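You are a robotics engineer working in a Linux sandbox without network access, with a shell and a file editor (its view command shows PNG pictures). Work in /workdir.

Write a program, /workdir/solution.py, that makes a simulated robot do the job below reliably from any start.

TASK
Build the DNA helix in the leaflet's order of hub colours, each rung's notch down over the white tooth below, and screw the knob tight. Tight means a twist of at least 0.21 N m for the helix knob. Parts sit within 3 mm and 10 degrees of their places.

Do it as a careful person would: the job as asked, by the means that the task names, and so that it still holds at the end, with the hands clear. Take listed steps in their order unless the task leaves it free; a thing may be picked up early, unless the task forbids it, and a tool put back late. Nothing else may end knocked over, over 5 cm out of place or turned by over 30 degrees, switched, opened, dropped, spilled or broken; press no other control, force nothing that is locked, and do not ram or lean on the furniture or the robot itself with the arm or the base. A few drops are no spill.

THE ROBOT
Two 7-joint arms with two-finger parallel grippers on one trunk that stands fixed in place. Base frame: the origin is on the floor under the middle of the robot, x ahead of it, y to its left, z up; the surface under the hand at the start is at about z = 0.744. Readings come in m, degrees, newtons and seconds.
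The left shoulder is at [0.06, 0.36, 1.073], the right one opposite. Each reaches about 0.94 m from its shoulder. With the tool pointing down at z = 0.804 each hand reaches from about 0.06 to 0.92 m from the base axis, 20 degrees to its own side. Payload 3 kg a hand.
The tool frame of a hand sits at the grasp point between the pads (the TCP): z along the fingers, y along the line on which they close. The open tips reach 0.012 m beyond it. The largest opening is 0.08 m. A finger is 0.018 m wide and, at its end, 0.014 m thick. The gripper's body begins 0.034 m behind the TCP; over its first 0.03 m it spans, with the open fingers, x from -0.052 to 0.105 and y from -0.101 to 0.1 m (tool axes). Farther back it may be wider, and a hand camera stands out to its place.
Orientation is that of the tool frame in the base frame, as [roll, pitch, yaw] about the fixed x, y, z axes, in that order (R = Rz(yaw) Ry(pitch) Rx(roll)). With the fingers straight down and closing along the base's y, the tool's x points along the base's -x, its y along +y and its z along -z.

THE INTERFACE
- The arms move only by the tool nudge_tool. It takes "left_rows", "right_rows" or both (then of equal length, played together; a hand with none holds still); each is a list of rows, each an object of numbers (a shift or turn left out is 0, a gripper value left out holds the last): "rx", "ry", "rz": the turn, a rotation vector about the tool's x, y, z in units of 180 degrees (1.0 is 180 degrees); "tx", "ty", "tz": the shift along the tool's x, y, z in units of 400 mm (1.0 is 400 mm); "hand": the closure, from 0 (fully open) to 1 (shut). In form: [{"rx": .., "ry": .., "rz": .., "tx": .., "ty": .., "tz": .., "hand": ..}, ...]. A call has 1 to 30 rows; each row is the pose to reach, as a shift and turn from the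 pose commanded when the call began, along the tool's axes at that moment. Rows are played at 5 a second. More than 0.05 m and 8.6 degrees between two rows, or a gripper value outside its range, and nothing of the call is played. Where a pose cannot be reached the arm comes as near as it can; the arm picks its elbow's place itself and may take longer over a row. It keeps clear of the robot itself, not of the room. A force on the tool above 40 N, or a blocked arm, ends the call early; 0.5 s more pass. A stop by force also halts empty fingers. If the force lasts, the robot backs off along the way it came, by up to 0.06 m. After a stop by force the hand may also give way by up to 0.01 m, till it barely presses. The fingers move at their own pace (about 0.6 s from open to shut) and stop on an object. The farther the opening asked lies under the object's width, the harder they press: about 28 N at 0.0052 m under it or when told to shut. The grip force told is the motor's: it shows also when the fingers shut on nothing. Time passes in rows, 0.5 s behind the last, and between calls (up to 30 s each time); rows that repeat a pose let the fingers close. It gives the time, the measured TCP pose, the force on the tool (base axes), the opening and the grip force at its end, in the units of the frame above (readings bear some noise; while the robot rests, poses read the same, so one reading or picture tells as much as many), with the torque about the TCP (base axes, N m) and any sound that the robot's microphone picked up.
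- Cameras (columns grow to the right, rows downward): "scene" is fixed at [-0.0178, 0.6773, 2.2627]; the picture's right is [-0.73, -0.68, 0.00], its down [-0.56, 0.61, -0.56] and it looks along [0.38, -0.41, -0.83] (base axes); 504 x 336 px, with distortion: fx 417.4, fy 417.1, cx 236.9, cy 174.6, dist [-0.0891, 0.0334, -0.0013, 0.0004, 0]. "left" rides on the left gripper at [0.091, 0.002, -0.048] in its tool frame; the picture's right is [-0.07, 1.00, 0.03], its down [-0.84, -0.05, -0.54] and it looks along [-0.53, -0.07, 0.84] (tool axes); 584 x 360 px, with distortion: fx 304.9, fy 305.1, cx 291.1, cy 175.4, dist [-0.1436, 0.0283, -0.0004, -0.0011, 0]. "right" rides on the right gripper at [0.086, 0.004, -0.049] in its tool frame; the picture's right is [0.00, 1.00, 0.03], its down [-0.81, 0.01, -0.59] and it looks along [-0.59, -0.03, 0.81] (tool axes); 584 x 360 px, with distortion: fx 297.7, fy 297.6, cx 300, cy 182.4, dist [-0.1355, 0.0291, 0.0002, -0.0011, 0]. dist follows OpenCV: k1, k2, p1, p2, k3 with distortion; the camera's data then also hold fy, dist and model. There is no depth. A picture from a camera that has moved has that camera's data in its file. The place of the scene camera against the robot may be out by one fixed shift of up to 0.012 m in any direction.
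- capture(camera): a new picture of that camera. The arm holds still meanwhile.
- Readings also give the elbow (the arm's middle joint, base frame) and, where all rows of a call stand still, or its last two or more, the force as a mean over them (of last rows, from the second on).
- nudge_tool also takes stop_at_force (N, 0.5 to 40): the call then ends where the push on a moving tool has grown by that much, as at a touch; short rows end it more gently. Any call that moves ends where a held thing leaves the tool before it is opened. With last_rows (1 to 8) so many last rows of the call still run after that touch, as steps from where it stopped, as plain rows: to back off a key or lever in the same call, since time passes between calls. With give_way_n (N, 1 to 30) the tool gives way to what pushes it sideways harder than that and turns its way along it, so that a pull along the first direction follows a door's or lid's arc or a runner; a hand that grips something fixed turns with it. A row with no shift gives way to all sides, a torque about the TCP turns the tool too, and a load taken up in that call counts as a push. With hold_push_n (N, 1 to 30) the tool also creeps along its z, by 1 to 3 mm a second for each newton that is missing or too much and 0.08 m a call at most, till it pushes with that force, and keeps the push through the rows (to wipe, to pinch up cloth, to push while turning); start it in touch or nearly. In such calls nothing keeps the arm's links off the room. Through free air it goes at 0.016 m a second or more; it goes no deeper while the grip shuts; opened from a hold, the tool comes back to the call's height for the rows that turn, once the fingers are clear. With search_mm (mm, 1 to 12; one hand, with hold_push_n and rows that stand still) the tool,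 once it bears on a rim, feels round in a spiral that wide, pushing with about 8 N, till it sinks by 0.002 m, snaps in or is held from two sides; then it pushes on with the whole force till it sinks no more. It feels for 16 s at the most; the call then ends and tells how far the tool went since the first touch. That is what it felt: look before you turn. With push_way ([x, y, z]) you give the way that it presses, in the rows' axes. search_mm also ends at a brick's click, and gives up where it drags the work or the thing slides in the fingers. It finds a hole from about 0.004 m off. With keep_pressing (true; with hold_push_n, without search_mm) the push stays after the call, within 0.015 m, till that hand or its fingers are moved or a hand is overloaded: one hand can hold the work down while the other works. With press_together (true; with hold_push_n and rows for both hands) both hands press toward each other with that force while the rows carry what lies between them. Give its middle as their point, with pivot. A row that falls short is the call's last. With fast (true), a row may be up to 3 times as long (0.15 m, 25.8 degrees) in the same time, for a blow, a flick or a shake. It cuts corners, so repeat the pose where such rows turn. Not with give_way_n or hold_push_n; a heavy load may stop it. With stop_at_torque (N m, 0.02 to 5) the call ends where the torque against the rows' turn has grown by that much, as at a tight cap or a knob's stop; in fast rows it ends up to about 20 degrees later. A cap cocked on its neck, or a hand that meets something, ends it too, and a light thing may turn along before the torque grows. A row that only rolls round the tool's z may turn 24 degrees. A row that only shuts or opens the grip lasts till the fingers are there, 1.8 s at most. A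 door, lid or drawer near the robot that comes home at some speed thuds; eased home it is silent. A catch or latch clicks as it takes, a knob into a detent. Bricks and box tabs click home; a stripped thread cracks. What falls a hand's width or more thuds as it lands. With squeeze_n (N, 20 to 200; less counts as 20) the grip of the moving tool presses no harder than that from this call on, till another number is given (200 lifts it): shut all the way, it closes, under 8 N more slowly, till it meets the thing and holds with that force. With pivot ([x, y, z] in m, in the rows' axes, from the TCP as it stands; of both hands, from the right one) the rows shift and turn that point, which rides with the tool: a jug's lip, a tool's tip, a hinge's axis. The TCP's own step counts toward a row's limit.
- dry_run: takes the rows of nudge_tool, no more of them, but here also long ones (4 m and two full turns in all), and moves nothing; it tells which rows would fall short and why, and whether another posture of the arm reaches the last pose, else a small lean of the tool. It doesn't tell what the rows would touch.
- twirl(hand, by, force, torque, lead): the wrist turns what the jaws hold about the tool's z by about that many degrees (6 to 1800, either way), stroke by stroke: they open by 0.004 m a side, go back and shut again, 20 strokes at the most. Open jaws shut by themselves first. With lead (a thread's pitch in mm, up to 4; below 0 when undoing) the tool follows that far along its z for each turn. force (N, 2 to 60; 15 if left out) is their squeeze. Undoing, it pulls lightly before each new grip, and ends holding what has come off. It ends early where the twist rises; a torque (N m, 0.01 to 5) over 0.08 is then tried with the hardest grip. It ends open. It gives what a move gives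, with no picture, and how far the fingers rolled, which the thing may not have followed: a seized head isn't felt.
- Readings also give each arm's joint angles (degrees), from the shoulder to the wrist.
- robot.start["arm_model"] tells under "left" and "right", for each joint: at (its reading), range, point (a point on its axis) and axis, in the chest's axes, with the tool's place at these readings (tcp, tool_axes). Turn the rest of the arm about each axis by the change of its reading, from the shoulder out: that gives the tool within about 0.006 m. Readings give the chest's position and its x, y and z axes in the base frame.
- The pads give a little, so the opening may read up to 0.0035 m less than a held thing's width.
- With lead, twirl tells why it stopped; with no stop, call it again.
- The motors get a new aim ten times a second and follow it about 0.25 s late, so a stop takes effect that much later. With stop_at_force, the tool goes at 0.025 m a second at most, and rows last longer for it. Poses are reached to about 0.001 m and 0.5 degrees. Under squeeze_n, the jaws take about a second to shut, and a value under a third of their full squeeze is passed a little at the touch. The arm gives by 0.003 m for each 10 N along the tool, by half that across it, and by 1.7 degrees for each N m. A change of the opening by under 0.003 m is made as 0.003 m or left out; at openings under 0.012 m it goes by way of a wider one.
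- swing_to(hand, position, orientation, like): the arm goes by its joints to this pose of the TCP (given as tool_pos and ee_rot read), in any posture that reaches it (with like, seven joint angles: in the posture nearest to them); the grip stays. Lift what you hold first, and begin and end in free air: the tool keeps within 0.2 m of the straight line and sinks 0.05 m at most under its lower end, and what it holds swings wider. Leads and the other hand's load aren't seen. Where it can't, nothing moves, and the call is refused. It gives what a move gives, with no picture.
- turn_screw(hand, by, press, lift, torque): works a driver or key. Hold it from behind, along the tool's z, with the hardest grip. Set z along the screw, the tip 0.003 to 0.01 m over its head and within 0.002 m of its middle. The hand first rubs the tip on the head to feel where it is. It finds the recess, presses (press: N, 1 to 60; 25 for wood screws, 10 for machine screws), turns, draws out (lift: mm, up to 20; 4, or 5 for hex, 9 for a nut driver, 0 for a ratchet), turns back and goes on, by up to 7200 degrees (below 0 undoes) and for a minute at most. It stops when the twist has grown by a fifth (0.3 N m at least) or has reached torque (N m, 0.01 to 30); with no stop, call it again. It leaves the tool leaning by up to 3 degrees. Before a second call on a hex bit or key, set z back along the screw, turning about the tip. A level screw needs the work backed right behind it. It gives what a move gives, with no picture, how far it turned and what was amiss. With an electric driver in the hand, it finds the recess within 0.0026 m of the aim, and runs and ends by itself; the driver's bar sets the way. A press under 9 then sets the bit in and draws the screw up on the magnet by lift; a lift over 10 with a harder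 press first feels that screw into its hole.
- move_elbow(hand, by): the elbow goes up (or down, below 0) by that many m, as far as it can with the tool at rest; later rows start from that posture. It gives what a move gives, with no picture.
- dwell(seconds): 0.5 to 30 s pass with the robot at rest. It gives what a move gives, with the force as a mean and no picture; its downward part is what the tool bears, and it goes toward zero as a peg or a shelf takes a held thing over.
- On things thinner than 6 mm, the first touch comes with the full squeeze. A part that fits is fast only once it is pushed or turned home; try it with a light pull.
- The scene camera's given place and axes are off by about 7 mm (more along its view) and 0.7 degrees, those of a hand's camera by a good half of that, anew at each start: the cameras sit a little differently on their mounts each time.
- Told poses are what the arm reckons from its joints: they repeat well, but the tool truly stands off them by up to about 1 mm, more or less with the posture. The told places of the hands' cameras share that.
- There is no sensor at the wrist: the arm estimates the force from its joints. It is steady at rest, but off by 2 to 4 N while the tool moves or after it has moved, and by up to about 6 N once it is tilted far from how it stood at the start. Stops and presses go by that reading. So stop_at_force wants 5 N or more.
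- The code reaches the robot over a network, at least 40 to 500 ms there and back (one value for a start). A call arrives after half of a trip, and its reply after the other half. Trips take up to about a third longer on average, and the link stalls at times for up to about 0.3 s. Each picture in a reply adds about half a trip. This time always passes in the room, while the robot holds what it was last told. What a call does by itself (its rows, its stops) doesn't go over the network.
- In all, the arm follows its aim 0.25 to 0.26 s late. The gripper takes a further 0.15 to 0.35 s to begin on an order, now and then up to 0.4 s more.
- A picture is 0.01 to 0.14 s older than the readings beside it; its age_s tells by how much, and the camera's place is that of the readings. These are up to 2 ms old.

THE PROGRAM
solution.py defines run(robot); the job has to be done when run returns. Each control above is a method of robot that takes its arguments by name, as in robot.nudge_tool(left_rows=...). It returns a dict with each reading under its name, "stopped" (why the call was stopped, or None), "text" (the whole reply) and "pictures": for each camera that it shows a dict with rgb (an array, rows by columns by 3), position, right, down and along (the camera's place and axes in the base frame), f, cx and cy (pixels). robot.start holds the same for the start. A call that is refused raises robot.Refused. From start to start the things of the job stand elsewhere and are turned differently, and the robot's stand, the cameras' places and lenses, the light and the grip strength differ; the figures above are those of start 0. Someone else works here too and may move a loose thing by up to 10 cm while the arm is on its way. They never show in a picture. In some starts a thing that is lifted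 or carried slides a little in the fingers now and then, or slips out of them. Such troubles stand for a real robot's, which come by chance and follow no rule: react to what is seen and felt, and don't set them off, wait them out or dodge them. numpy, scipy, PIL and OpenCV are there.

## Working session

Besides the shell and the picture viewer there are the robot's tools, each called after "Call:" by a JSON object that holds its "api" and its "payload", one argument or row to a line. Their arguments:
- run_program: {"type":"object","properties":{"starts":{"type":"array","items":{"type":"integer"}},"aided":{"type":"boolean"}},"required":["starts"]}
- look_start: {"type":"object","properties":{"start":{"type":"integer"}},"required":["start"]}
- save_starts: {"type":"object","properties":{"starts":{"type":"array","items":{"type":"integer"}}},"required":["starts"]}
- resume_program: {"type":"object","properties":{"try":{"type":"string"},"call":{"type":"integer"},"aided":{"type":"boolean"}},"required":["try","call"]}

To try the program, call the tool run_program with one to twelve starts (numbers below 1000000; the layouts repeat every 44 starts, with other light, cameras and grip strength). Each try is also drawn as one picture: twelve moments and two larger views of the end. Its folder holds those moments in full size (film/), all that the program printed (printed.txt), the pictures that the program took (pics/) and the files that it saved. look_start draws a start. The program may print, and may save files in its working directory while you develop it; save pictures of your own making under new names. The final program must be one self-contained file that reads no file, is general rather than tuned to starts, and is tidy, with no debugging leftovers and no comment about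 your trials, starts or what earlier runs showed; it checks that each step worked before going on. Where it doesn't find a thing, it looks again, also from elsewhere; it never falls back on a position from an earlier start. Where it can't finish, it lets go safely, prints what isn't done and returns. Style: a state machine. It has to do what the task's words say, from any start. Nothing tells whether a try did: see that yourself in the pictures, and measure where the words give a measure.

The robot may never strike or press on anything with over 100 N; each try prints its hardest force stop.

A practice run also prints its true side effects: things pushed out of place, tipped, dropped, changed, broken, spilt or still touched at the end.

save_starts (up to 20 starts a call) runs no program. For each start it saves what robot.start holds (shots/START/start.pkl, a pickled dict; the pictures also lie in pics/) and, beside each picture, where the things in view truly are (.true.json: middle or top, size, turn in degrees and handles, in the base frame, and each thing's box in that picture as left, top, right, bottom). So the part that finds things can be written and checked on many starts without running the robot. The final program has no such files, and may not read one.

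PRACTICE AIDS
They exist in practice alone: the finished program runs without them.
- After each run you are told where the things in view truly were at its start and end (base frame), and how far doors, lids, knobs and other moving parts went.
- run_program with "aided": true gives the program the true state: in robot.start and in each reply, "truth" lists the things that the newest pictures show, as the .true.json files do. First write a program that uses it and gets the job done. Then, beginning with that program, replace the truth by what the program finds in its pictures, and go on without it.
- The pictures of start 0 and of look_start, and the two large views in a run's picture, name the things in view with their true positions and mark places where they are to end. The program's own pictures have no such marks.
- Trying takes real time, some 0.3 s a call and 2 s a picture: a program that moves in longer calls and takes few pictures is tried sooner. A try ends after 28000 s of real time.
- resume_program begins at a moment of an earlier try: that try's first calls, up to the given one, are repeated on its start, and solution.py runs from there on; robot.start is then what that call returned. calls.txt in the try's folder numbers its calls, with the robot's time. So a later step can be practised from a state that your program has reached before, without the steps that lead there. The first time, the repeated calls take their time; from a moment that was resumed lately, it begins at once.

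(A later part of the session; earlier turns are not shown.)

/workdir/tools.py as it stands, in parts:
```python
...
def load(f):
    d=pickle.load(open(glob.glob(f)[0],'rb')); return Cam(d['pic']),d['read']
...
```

```bash
cd /workdir && ls && cat base.py && cat tools.py && cat src/p1_geometry.py
```

```text
base.py
e1.py
lp.sh
mont.py
pics
runs
shots
solution.py
src
start0
summ.py
tmp
tools.py
up.py
import numpy as np, cv2, pickle, json
from scipy.spatial.transform import Rotation as Rot

def rpy(v): return Rot.from_euler('xyz', v, degrees=True).as_matrix()
def rz(d): return Rot.from_euler('z', d, degrees=True).as_matrix()
def ry(d): return Rot.from_euler('y', d, degrees=True).as_matrix()
DOWN=np.diag([-1.,1,-1])
def unit(v): v=np.asarray(v,float); return v/np.linalg.norm(v)
class Cam:
    def __init__(s,p):
        s.rgb=p.get('rgb'); s.p=np.array(p['position'],float)
        R=np.array([p['right'],p['down'],p['along']],float).T
        u,_,vt=np.linalg.svd(R); s.R=u@vt
        s.K=np.array([[p['f'],0,p['cx']],[0,p.get('fy',p['f']),p['cy']],[0,0,1.]]); s.d=np.array(p.get('dist',np.zeros(5)),float)
    def project(s,X):
        c=(np.asarray(X,float)-s.p)@s.R
        x=c[...,0]/c[...,2]; y=c[...,1]/c[...,2]; r2=x*x+y*y
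        k1,k2,p1,p2,k3=s.d
        g=1+r2*(k1+r2*(k2+r2*k3))
        u=x*g+2*p1*x*y+p2*(r2+2*x*x); v=y*g+p1*(r2+2*y*y)+2*p2*x*y
        return np.stack([u*s.K[0,0]+s.K[0,2],v*s.K[1,1]+s.K[1,2]],-1)
    def rays(s,uv):
        uv=np.asarray(uv,float); n=cv2.undistortPointsIter(uv.reshape(-1,1,2),s.K,s.d,None,None,(3,30,1e-9)).reshape(-1,2)
        d=np.c_[n,np.ones(len(n))]@s.R.T
        return (d/np.linalg.norm(d,axis=1,keepdims=True)).reshape(uv.shape[:-1]+(3,))
    def onz(s,uv,z):
        d=s.rays(uv); return s.p+d*((z-s.p[2])/d[...,2])[...,None]
class Bot:
    def __init__(s,robot):
        s.r=robot; s.last=robot.start; s.n=0; s.log=[]
        s.mount={}
        for h in ('left','right'):
            if h in s.last.get('pictures',{}):
                c=Cam(s.last['pictures'][h]); p,R=s.pose(h); s.mount[h]=(R.T@(c.p-p),R.T@c.R)
    def pose(s,h): return np.array(s.last[h+'_tool_pos']),rpy(s.last[h+'_ee_rot'])
    def rows(s,h,p,R,step=0.04,ang=8,hand=None):
        p0,R0=s.pose(h); d=R0.T@(np.asarray(p)-p0); w=Rot.from_matrix(R0.T@R).as_rotvec()
        n=int(max(1,np.ceil(np.linalg.norm(d)/step),np.ceil(np.degrees(np.linalg.norm(w))/ang)))
        out=[]
        for i in range(1,n+1):
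            a=d*i/n/0.4; b=w*i/n/np.pi
            r=dict(tx=a[0],ty=a[1],tz=a[2],rx=b[0],ry=b[1],rz=b[2])
            if hand is not None: r['hand']=hand
            out.append({k:float(v) for k,v in r.items()})
        return out
    def move(s,h,p,R,step=0.04,ang=8,hand=None,**kw):
        while True:
            rows=s.rows(h,p,R,step,ang,hand)
            s.last=s.r.nudge_tool(**{h+'_rows':rows[:30]},**kw)
            if len(rows)<=30 or s.last['stopped']: break
        q,Q=s.pose(h)
        print('move',h,np.round(p,4),'err',np.round((q-p)*1000,1),round(np.degrees(Rot.from_matrix(Q.T@R).magnitude()),1),s.last['stopped'],'F',s.last[h+'_wrist_force'],'T',s.last[h+'_torque'],'op',s.last[h+'_opening'],s.last[h+'_grasp_force'])
        return s.last
    def snap(s,h,tag=''):
        rep=s.r.capture(camera=h); pic=rep['pictures'][h]; s.rep=rep
        pickle.dump({'pic':dict(pic),'read':{k:v for k,v in s.last.items() if k!='pictures'}},open(f'snap_{s.n:03d}_{tag}.pkl','wb')); s.n+=1
        if h!='scene' and h not in s.mount:
            c=Cam(pic); p,R=s.pose(h); s.mount[h]=(R.T@(c.p-p),R.T@c.R)
        return Cam(pic)
    def look(s,h,target,dist,R,off=(0,0)):
        cp,cR=s.mount[h]; d=R@cR@unit([off[0],off[1],1])
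        return s.move(h,np.asarray(target)-d*dist-R@cp,R)
def rx(d): return Rot.from_euler('x', d, degrees=True).as_matrix()
def tool(yaw,tilt=0,roll=0): return rz(yaw)@ry(-tilt)@rx(roll)@DOWN
def wrap(a): return (a+180)%360-180
def dirv(a): return np.array([np.cos(np.radians(a)),np.sin(np.radians(a)),0])
def fine(b,h,p,R,n=2):
    for i in range(n):
        rows=b.rows(h,p,R); rows=rows+[rows[-1]]*1
        b.last=b.r.nudge_tool(**{h+'_rows':rows}); q,Q=b.pose(h)
        print('  fine',np.round((q-p)*1000,1),np.round(np.degrees(Rot.from_matrix(Q@R.T).as_rotvec()),1))
def grip(b,h,v,**kw):
    b.last=b.r.nudge_tool(**{h+'_rows':[{'hand':v}]},**kw); print('grip',h,v,b.last[h+'_opening'],b.last[h+'_grasp_force'],b.last[h+'_wrist_force'],b.last['clock'],b.last['stopped'])
def near(b,p,name='helix rung'):
    T=[t for t in b.last['truth'] if t['name']==name]
    if not T: return None
    t=min(T,key=lambda t:np.linalg.norm(np.array(t['centre'])-p)); print('   truth',t['centre'],t['yaw'],t['tilt'],t['foot_top_z']); return t
from base import *
import glob
def load(f):
    d=pickle.load(open(glob.glob(f)[0],'rb')); return Cam(d['pic']),d['read']
def rect(c,o,ex,ey,w,h,res,grid=0.01,g=0.7):
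    xs=np.arange(-w,w,res)+res/2; ys=np.arange(h,-h,-res)-res/2
    X=np.asarray(o)+xs[None,:,None]*np.asarray(ex)+ys[:,None,None]*np.asarray(ey)
    uv=c.project(X).astype(np.float32)
    im=cv2.remap(c.rgb,uv[...,0],uv[...,1],cv2.INTER_CUBIC)[...,::-1]
    im=(255*(im/255.)**g).astype(np.uint8).copy()
    if grid:
        o2=im.copy()
        for k in range(-30,31):
            x=int(round((k*grid+w)/res)); y=int(round((h-k*grid)/res))
            cv2.line(o2,(x,0),(x,9999),(255,0,255) if k==0 else (255,255,0),1); cv2.line(o2,(0,y),(9999,y),(255,0,255) if k==0 else (255,255,0),1)
        im=cv2.addWeighted(im,.7,o2,.3,0)
    return im
def truth(s):
    things={}
    for f in glob.glob(f'shots/{s}/pics/*.true.json'):
        for t in json.load(open(f))['things']:
            things[(t['name'],tuple(t['centre']))]=t
    return list(things.values())
def start(s): return pickle.load(open(f'shots/{s}/start.pkl','rb'))
"""Builds the DNA helix in the leaflet's order and screws the knob tight.

Each rung is fetched from its tray and laid on the bare table, taken again by one bar with
the hand leaning away from the hub (so that the hand passes the rod), lined up over the rod
while the other hand's camera watches, and led all the way down on to the tooth below.
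Lengths are in metres, angles in degrees, and places in the base frame unless told otherwise.
"""
from collections import Counter, namedtuple
from dataclasses import dataclass, field, replace
from functools import cached_property, lru_cache
from itertools import product

import cv2
import numpy as np
from scipy.optimize import least_squares, minimize
from scipy.spatial.transform import Rotation

# ---------------------------------------------------------------------------- the kit
# A rung's own frame: origin under the hub, the bar of the hub's colour along -x, the notch
# along -y. The stand's frame is that of the lowest rung, at the height of the table.
RUNG_COUNT = 10
TWIST = 36.0
HUB_RADIUS, HUB_HEIGHT, HOLE_RADIUS = 0.016, 0.015, 0.0045
BAR_END, BAR_HALF_WIDTH, BAR_HALF_HEIGHT = 0.049, 0.0065, 0.0055
CAP_ORBIT, CAP_RADIUS, CAP_ARC, CAP_RISE = 0.0515, 0.0035, 15.0, 0.003
TOOTH_ORBIT, TOOTH_HEIGHT = 0.012, 0.004
BASE_RADIUS, BASE_HEIGHT, COLLAR_TOP = 0.065, 0.014, 0.022
ROD_RADIUS, ROD_TOP = 0.004, 0.191
KNOB_RADIUS, KNOB_STEM, KNOB_HEIGHT = 0.016, 0.007, 0.021
TRAY_HALF, TRAY_FLOOR, TRAY_RIM, TRAY_WALL = (0.155, 0.1125), 0.004, 0.016, 0.004
SHEET_WIDTH, SHEET_HEIGHT, SHEET_LEAN = 0.42, 0.29, 25.0
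PARTNER = {"red": "green", "green": "red", "blue": "yellow", "yellow": "blue"}
HUE = {"red": 33.0, "yellow": 78.0, "green": 160.0, "blue": 251.0}

# ---------------------------------------------------------------------------- geometry
UP = np.array([0.0, 0.0, 1.0])
FINGERS_DOWN = np.diag([-1.0, 1.0, -1.0])


def wrap(angle):
    return (angle + 180.0) % 360.0 - 180.0


def unit(vector):
    return vector / np.linalg.norm(vector)


def heading(angle):
    """The level unit vector(s) at this bearing."""
    angle = np.radians(angle)
    return np.stack([np.cos(angle), np.sin(angle), np.zeros_like(angle)], axis=-1)


def bearing(vector):
    return np.degrees(np.arctan2(vector[1], vector[0]))


def gap(a, b):
    """The level distance between two points."""
    return float(np.hypot(a[0] - b[0], a[1] - b[1]))


def turned(yaw=0.0, pitch=0.0, roll=0.0):
    """Rz(yaw) Ry(pitch) Rx(roll)."""
    angles = np.radians([yaw, pitch, roll])
    (cz, cy, cx), (sz, sy, sx) = np.cos(angles), np.sin(angles)
    return np.array([[cz * cy, cz * sy * sx - sz * cx, cz * sy * cx + sz * sx],
                     [sz * cy, sz * sy * sx + cz * cx, sz * sy * cx - cz * sx],
                     [-sy, cy * sx, cy * cx]])


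class Frame(namedtuple("Frame", "R p")):
    """A rigid placement: axes as the columns of R, origin p."""

    def __call__(self, points):
        return np.asarray(points) @ self.R.T + self.p

    def __matmul__(self, inner):
        return Frame(self.R @ inner.R, self(inner.p))

    def inverse(self):
        return Frame(self.R.T, -self.R.T @ self.p)


def placed(p, yaw=0.0, pitch=0.0, roll=0.0):
    return Frame(turned(yaw, pitch, roll), np.asarray(p, float))


@dataclass(eq=False)
class Thing:
    """Something that stands upright: p is the middle of its underside."""
    p: np.ndarray
    yaw: float = 0.0
    colour: str = ""

    @property
    def frame(self):
        return placed(self.p, self.yaw)


@dataclass(frozen=True, eq=False)
class Pose:
    """A place of the TCP. At yaw 0 the hand's camera looks along +x; a positive tilt swings
    the fingers forward, which brings the camera down. Yaw counts on past a half turn."""
    p: np.ndarray
    yaw: float
    tilt: float = 0.0
    roll: float = 0.0

    @cached_property
    def frame(self):
        return Frame(turned(self.yaw, -self.tilt, self.roll) @ FINGERS_DOWN, self.p)

    def shifted(self, shift):
        return replace(self, p=self.p + shift)

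    def at_height(self, z):
        return self.shifted(UP * (z - self.p[2]))

    def towards(self, goal, step, turn):
        """Evenly spaced poses up to the goal, no more than step and turn apart."""
        swing = np.array([goal.yaw - self.yaw, goal.tilt - self.tilt, goal.roll - self.roll])
        shift = goal.p - self.p
        count = int(np.ceil(max(np.linalg.norm(shift) / step, np.linalg.norm(swing) / turn, 1)))
        start = np.array([self.yaw, self.tilt, self.roll])
        return [Pose(self.p + shift * share, *(start + swing * share))
                for share in np.arange(1, count + 1) / count]
```

```bash
cd /workdir && cat e1.py | head -150; ls runs; ls runs/010_start1 | head -80; cat mont.py up.py lp.sh
```

```text
def run(robot):
    b=Bot(robot); up=np.array([0,0,1.])
    T={}
    for t in robot.start['truth']: T.setdefault(t['name'],[]).append(t)
    st=T['helix stand'][0]; z0=st['foot_top_z'][0]; S=np.array([*st['centre'][:2],z0])
    rungs=np.array([t['centre'] for t in T['helix rung']]); K=np.array(T['helix knob'][0]['centre'])
    park={'left':[0.4,max(0.42,S[1]+0.4),1.06],'right':[0.4,min(-0.42,S[1]-0.4),1.06]}
    def mv(h,p,R):
        b.move(h,p,R); fine(b,h,p,R,1)
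    def look(h,t,d,R,off=(0,0)):
        cp,cR=b.mount[h]; v=R@cR@unit([off[0],off[1],1]); mv(h,np.asarray(t)-v*d-R@cp,R)
    b.move('right',park['right'],DOWN)
    for h,s in (('left',1),('right',-1)):
        sh=np.array([.06,.36*s,1.073])
        mv(h,[0.62,-0.05+0.25*s,1.12],tool(0,-10)); b.snap(h,'survey')
        mv(h,[0.58,S[1]+0.08*s,1.10],tool(0,22)); b.snap(h,'ahead')
        if (h=='left')==(S[1]>-0.06):
            look(h,[S[0]+0.27,S[1],z0+0.2],0.36,tool(0,28),(0,-0.1)); b.snap(h,'leaflet')
        mine=rungs[(rungs[:,1]-S[1])*s>0]; c=mine[np.argsort(np.linalg.norm(mine-sh,axis=1))[:3]].mean(0)
        az=np.degrees(np.arctan2(*(c-sh)[1::-1]))
        look(h,c,0.33,tool(az,0))
        for yaw,tilt,d in ((0,0,0.3),(40*s,-15,0.24),(80*s,0,0.22),(0,20,0.3),(0,-25,0.2),(-40*s,15,0.36),(-80*s,-25,0.36)):
            look(h,c,d,tool(az+yaw,tilt)); b.snap(h,'cal')
        look(h,c,0.36,tool(az,0))
        if np.linalg.norm((S-sh)[:2])<0.8:
            az=np.degrees(np.arctan2(*(S-sh)[1::-1]))
            for yaw in (-50*s,10*s):
                look(h,S+up*0.11,0.27,tool(az+yaw,12),(0,-0.05)); b.snap(h,'stand')
            look(h,S+up*0.02,0.2,tool(az+10*s,15),(0,0.05)); b.snap(h,'collar')
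            look(h,S+up*0.11,0.3,tool(az,12))
        if h=='right':
            az=np.degrees(np.arctan2(*(K-sh)[1::-1]))
            look(h,K,0.33,tool(az,12)); look(h,K,0.18,tool(az,12)); b.snap(h,'knob'); look(h,K,0.33,tool(az,12))
        # camera corner against the table
        P=np.array([S[0]-0.12,S[1],z0+0.26]); b.move(h,P,tool(0,20)); R=tool(0,45); b.move(h,P-[0,0,0.19],R)
        b.move(h,P-[0,0,0.24],R,step=0.0017,stop_at_force=5); b.last=robot.dwell(seconds=0.5); print('CAMTOUCH',h,b.pose(h)[0][2]-z0,b.last[h+'_wrist_force'],b.last[h+'_ee_rot'])
        b.move(h,P,tool(0,20)); b.move(h,park[h],DOWN)
002_start1
005_start0
006_start0
007_start0
008_start0
009_start0
010_start1
010_start2
010_start24
010_start4
010_start5
010_start9
calls.txt
film
film.png
pics
printed.txt
snap_000_survey.pkl
snap_001_ahead.pkl
snap_002_leaflet.pkl
snap_003_cal.pkl
snap_004_cal.pkl
snap_005_cal.pkl
snap_006_cal.pkl
snap_007_cal.pkl
snap_008_cal.pkl
snap_009_cal.pkl
snap_010_survey.pkl
snap_011_ahead.pkl
snap_012_cal.pkl
snap_013_cal.pkl
snap_014_cal.pkl
snap_015_cal.pkl
snap_016_cal.pkl
snap_017_cal.pkl
snap_018_cal.pkl
snap_019_stand.pkl
snap_020_stand.pkl
snap_021_collar.pkl
snap_022_knob.pkl
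solution.py
import sys,cv2,numpy as np
# mont.py out cols scale rot files...
out,cols,s,rot=sys.argv[1],int(sys.argv[2]),float(sys.argv[3]),int(sys.argv[4])
ims=[]
for f in sys.argv[5:]:
    im=cv2.imread(f)
    if rot: im=im[::-1,::-1]
    im=cv2.resize(im,None,fx=s,fy=s,interpolation=cv2.INTER_CUBIC if s>1 else cv2.INTER_AREA)
    cv2.putText(im,f.split('/')[-1][:-4],(4,14),0,0.5,(255,0,255),1)
    ims.append(im)
H=max(i.shape[0] for i in ims); W=max(i.shape[1] for i in ims)
ims=[cv2.copyMakeBorder(i,0,H-i.shape[0],0,W-i.shape[1],0) for i in ims]
while len(ims)%cols: ims.append(np.zeros_like(ims[0]))
cv2.imwrite(out,np.vstack([np.hstack(ims[i:i+cols]) for i in range(0,len(ims),cols)]))
import sys,cv2
# usage: up.py in out scale [x0 y0 x1 y1]
im=cv2.imread(sys.argv[1]); s=float(sys.argv[3])
if len(sys.argv)>4:
    x0,y0,x1,y1=map(int,sys.argv[4:8]); im=im[y0:y1,x0:x1]
cv2.imwrite(sys.argv[2],cv2.resize(im,None,fx=s,fy=s,interpolation=cv2.INTER_CUBIC))
#!/bin/bash
# newest run folder
ls -d /workdir/runs/* | tail -${1:-1} | head -1
```

```bash
cd /workdir && python mont.py tmp/m1.png 3 0.9 0 $(ls runs/010_start1/pics/*.png | sed -n '4,6p;7p;14p;23,26p'); ls runs/010_start1/pics/*.png | head -40; ls runs/006_start0 runs/008_start0 runs/009_start0 | grep snap
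```

```text
runs/010_start1/pics/000_left.png
runs/010_start1/pics/000_right.png
runs/010_start1/pics/000_scene.png
runs/010_start1/pics/004_left.png
runs/010_start1/pics/008_left.png
runs/010_start1/pics/012_left.png
runs/010_start1/pics/018_left.png
runs/010_start1/pics/021_left.png
runs/010_start1/pics/025_left.png
runs/010_start1/pics/029_left.png
runs/010_start1/pics/032_left.png
runs/010_start1/pics/036_left.png
runs/010_start1/pics/039_left.png
runs/010_start1/pics/054_right.png
runs/010_start1/pics/058_right.png
runs/010_start1/pics/064_right.png
runs/010_start1/pics/067_right.png
runs/010_start1/pics/071_right.png
runs/010_start1/pics/075_right.png
runs/010_start1/pics/078_right.png
runs/010_start1/pics/082_right.png
runs/010_start1/pics/085_right.png
runs/010_start1/pics/091_right.png
runs/010_start1/pics/095_right.png
runs/010_start1/pics/098_right.png
runs/010_start1/pics/107_right.png
snap_000_leaf.pkl
snap_001_leaf.pkl
snap_002_leaf.pkl
snap_003_leaf.pkl
snap_004_rodtop.pkl
snap_005_rodtop.pkl
snap_006_collar.pkl
snap_007_rung.pkl
snap_008_rung.pkl
snap_009_rung.pkl
snap_010_rung.pkl
snap_011_knob.pkl
snap_012_hand.pkl
snap_000_hubgrip.pkl
snap_001_staged.pkl
snap_002_side.pkl
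snap_003_armgrip.pkl
snap_004_side.pkl
snap_005_side.pkl
snap_006_armgrip.pkl
snap_007_over.pkl
snap_008_over.pkl
snap_009_on.pkl
snap_010_placed.pkl
snap_011_hubgrip.pkl
snap_012_staged.pkl
snap_013_side.pkl
snap_014_armgrip.pkl
snap_015_side.pkl
snap_016_side.pkl
snap_017_armgrip.pkl
snap_018_over.pkl
snap_019_over.pkl
snap_020_on.pkl
snap_021_placed.pkl
snap_000_knob.pkl
snap_001_knob.pkl
snap_002_knobover.pkl
```

View /workdir/tmp/m1.png

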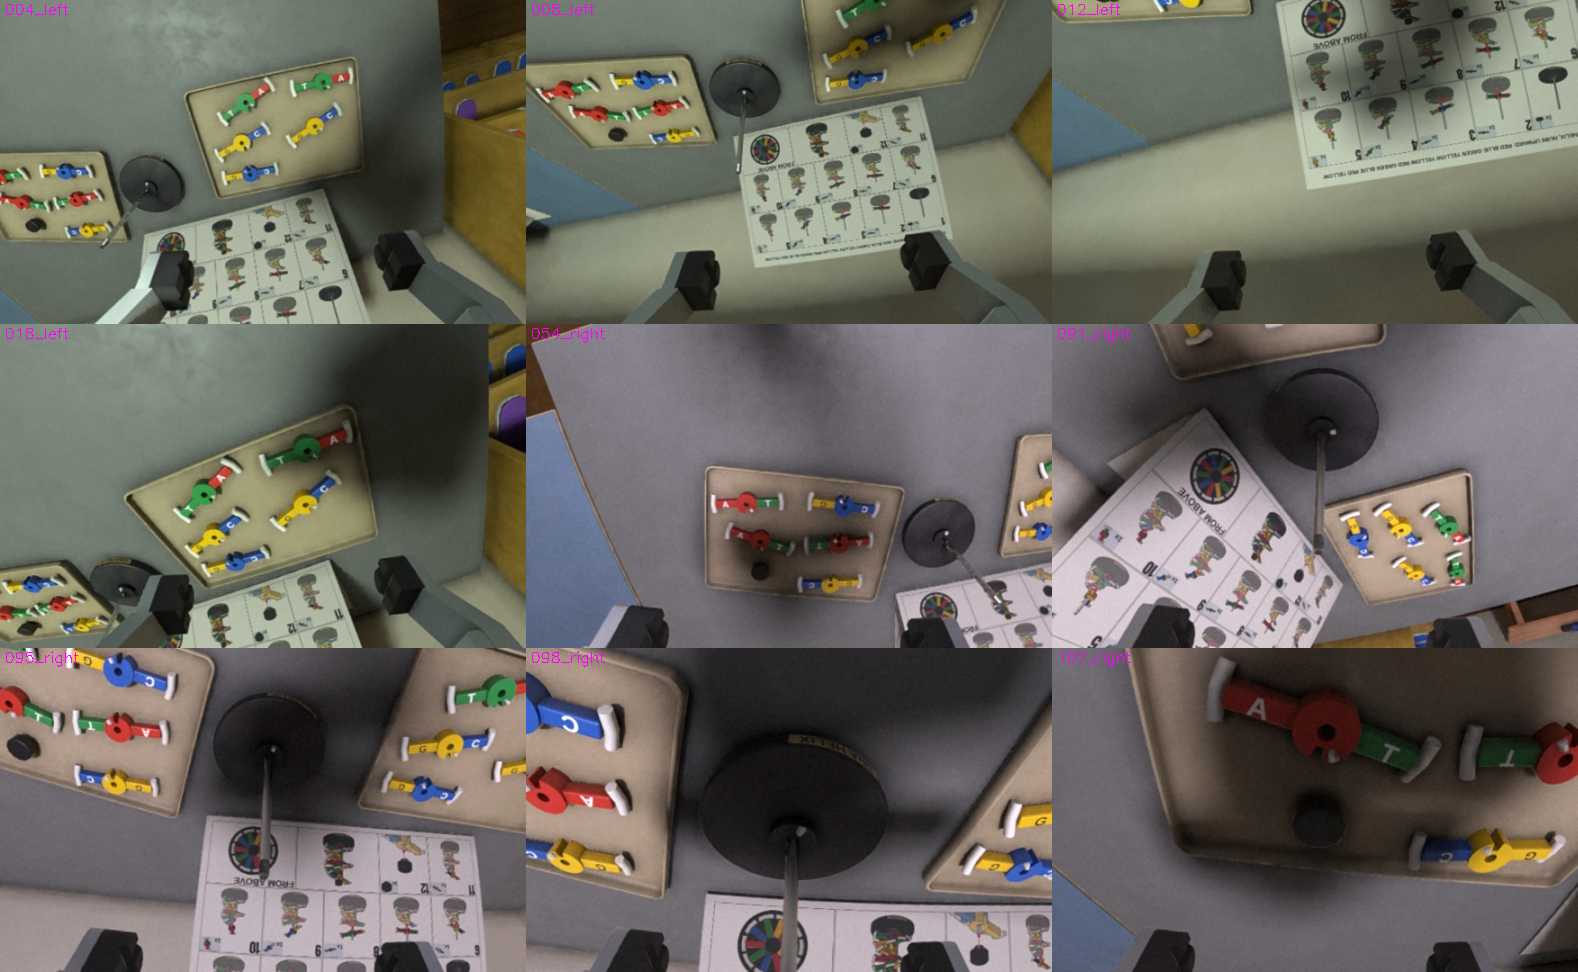

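```bash
cd /workdir && cat > tmp/show.py <<'EOF'
import sys,cv2,numpy as np,glob,pickle
# show.py out cols scale files(glob of pkl)
out,cols,s=sys.argv[1],int(sys.argv[2]),float(sys.argv[3])
ims=[]
for g in sys.argv[4:]:
    for f in sorted(glob.glob(g)):
        d=pickle.load(open(f,'rb')); im=d['pic']['rgb'][::-1,::-1,::-1]
        im=(255*(im/255.)**0.75).astype(np.uint8)
        im=cv2.resize(im,None,fx=s,fy=s,interpolation=cv2.INTER_CUBIC if s>1 else cv2.INTER_AREA)
        cv2.putText(im,f.split('/')[-1][5:-4],(4,14),0,0.5,(255,0,255),1); ims.append(im)
H=max(i.shape[0] for i in ims); W=max(i.shape[1] for i in ims)
ims=[cv2.copyMakeBorder(i,0,H-i.shape[0],0,W-i.shape[1],0) for i in ims]
while len(ims)%cols: ims.append(np.zeros_like(ims[0]))
cv2.imwrite(out,np.vstack([np.hstack(ims[i:i+cols]) for i in range(0,len(ims),cols)]))
EOF
python tmp/show.py tmp/m1.png 3 1.0 'runs/006_start0/snap_00[4-9]*' 'runs/006_start0/snap_01[01]*' 'runs/008_start0/snap_014*' 'runs/008_start0/snap_017*' 'runs/008_start0/snap_018*' 'runs/008_start0/snap_021*'
```

```text
(no output)
```

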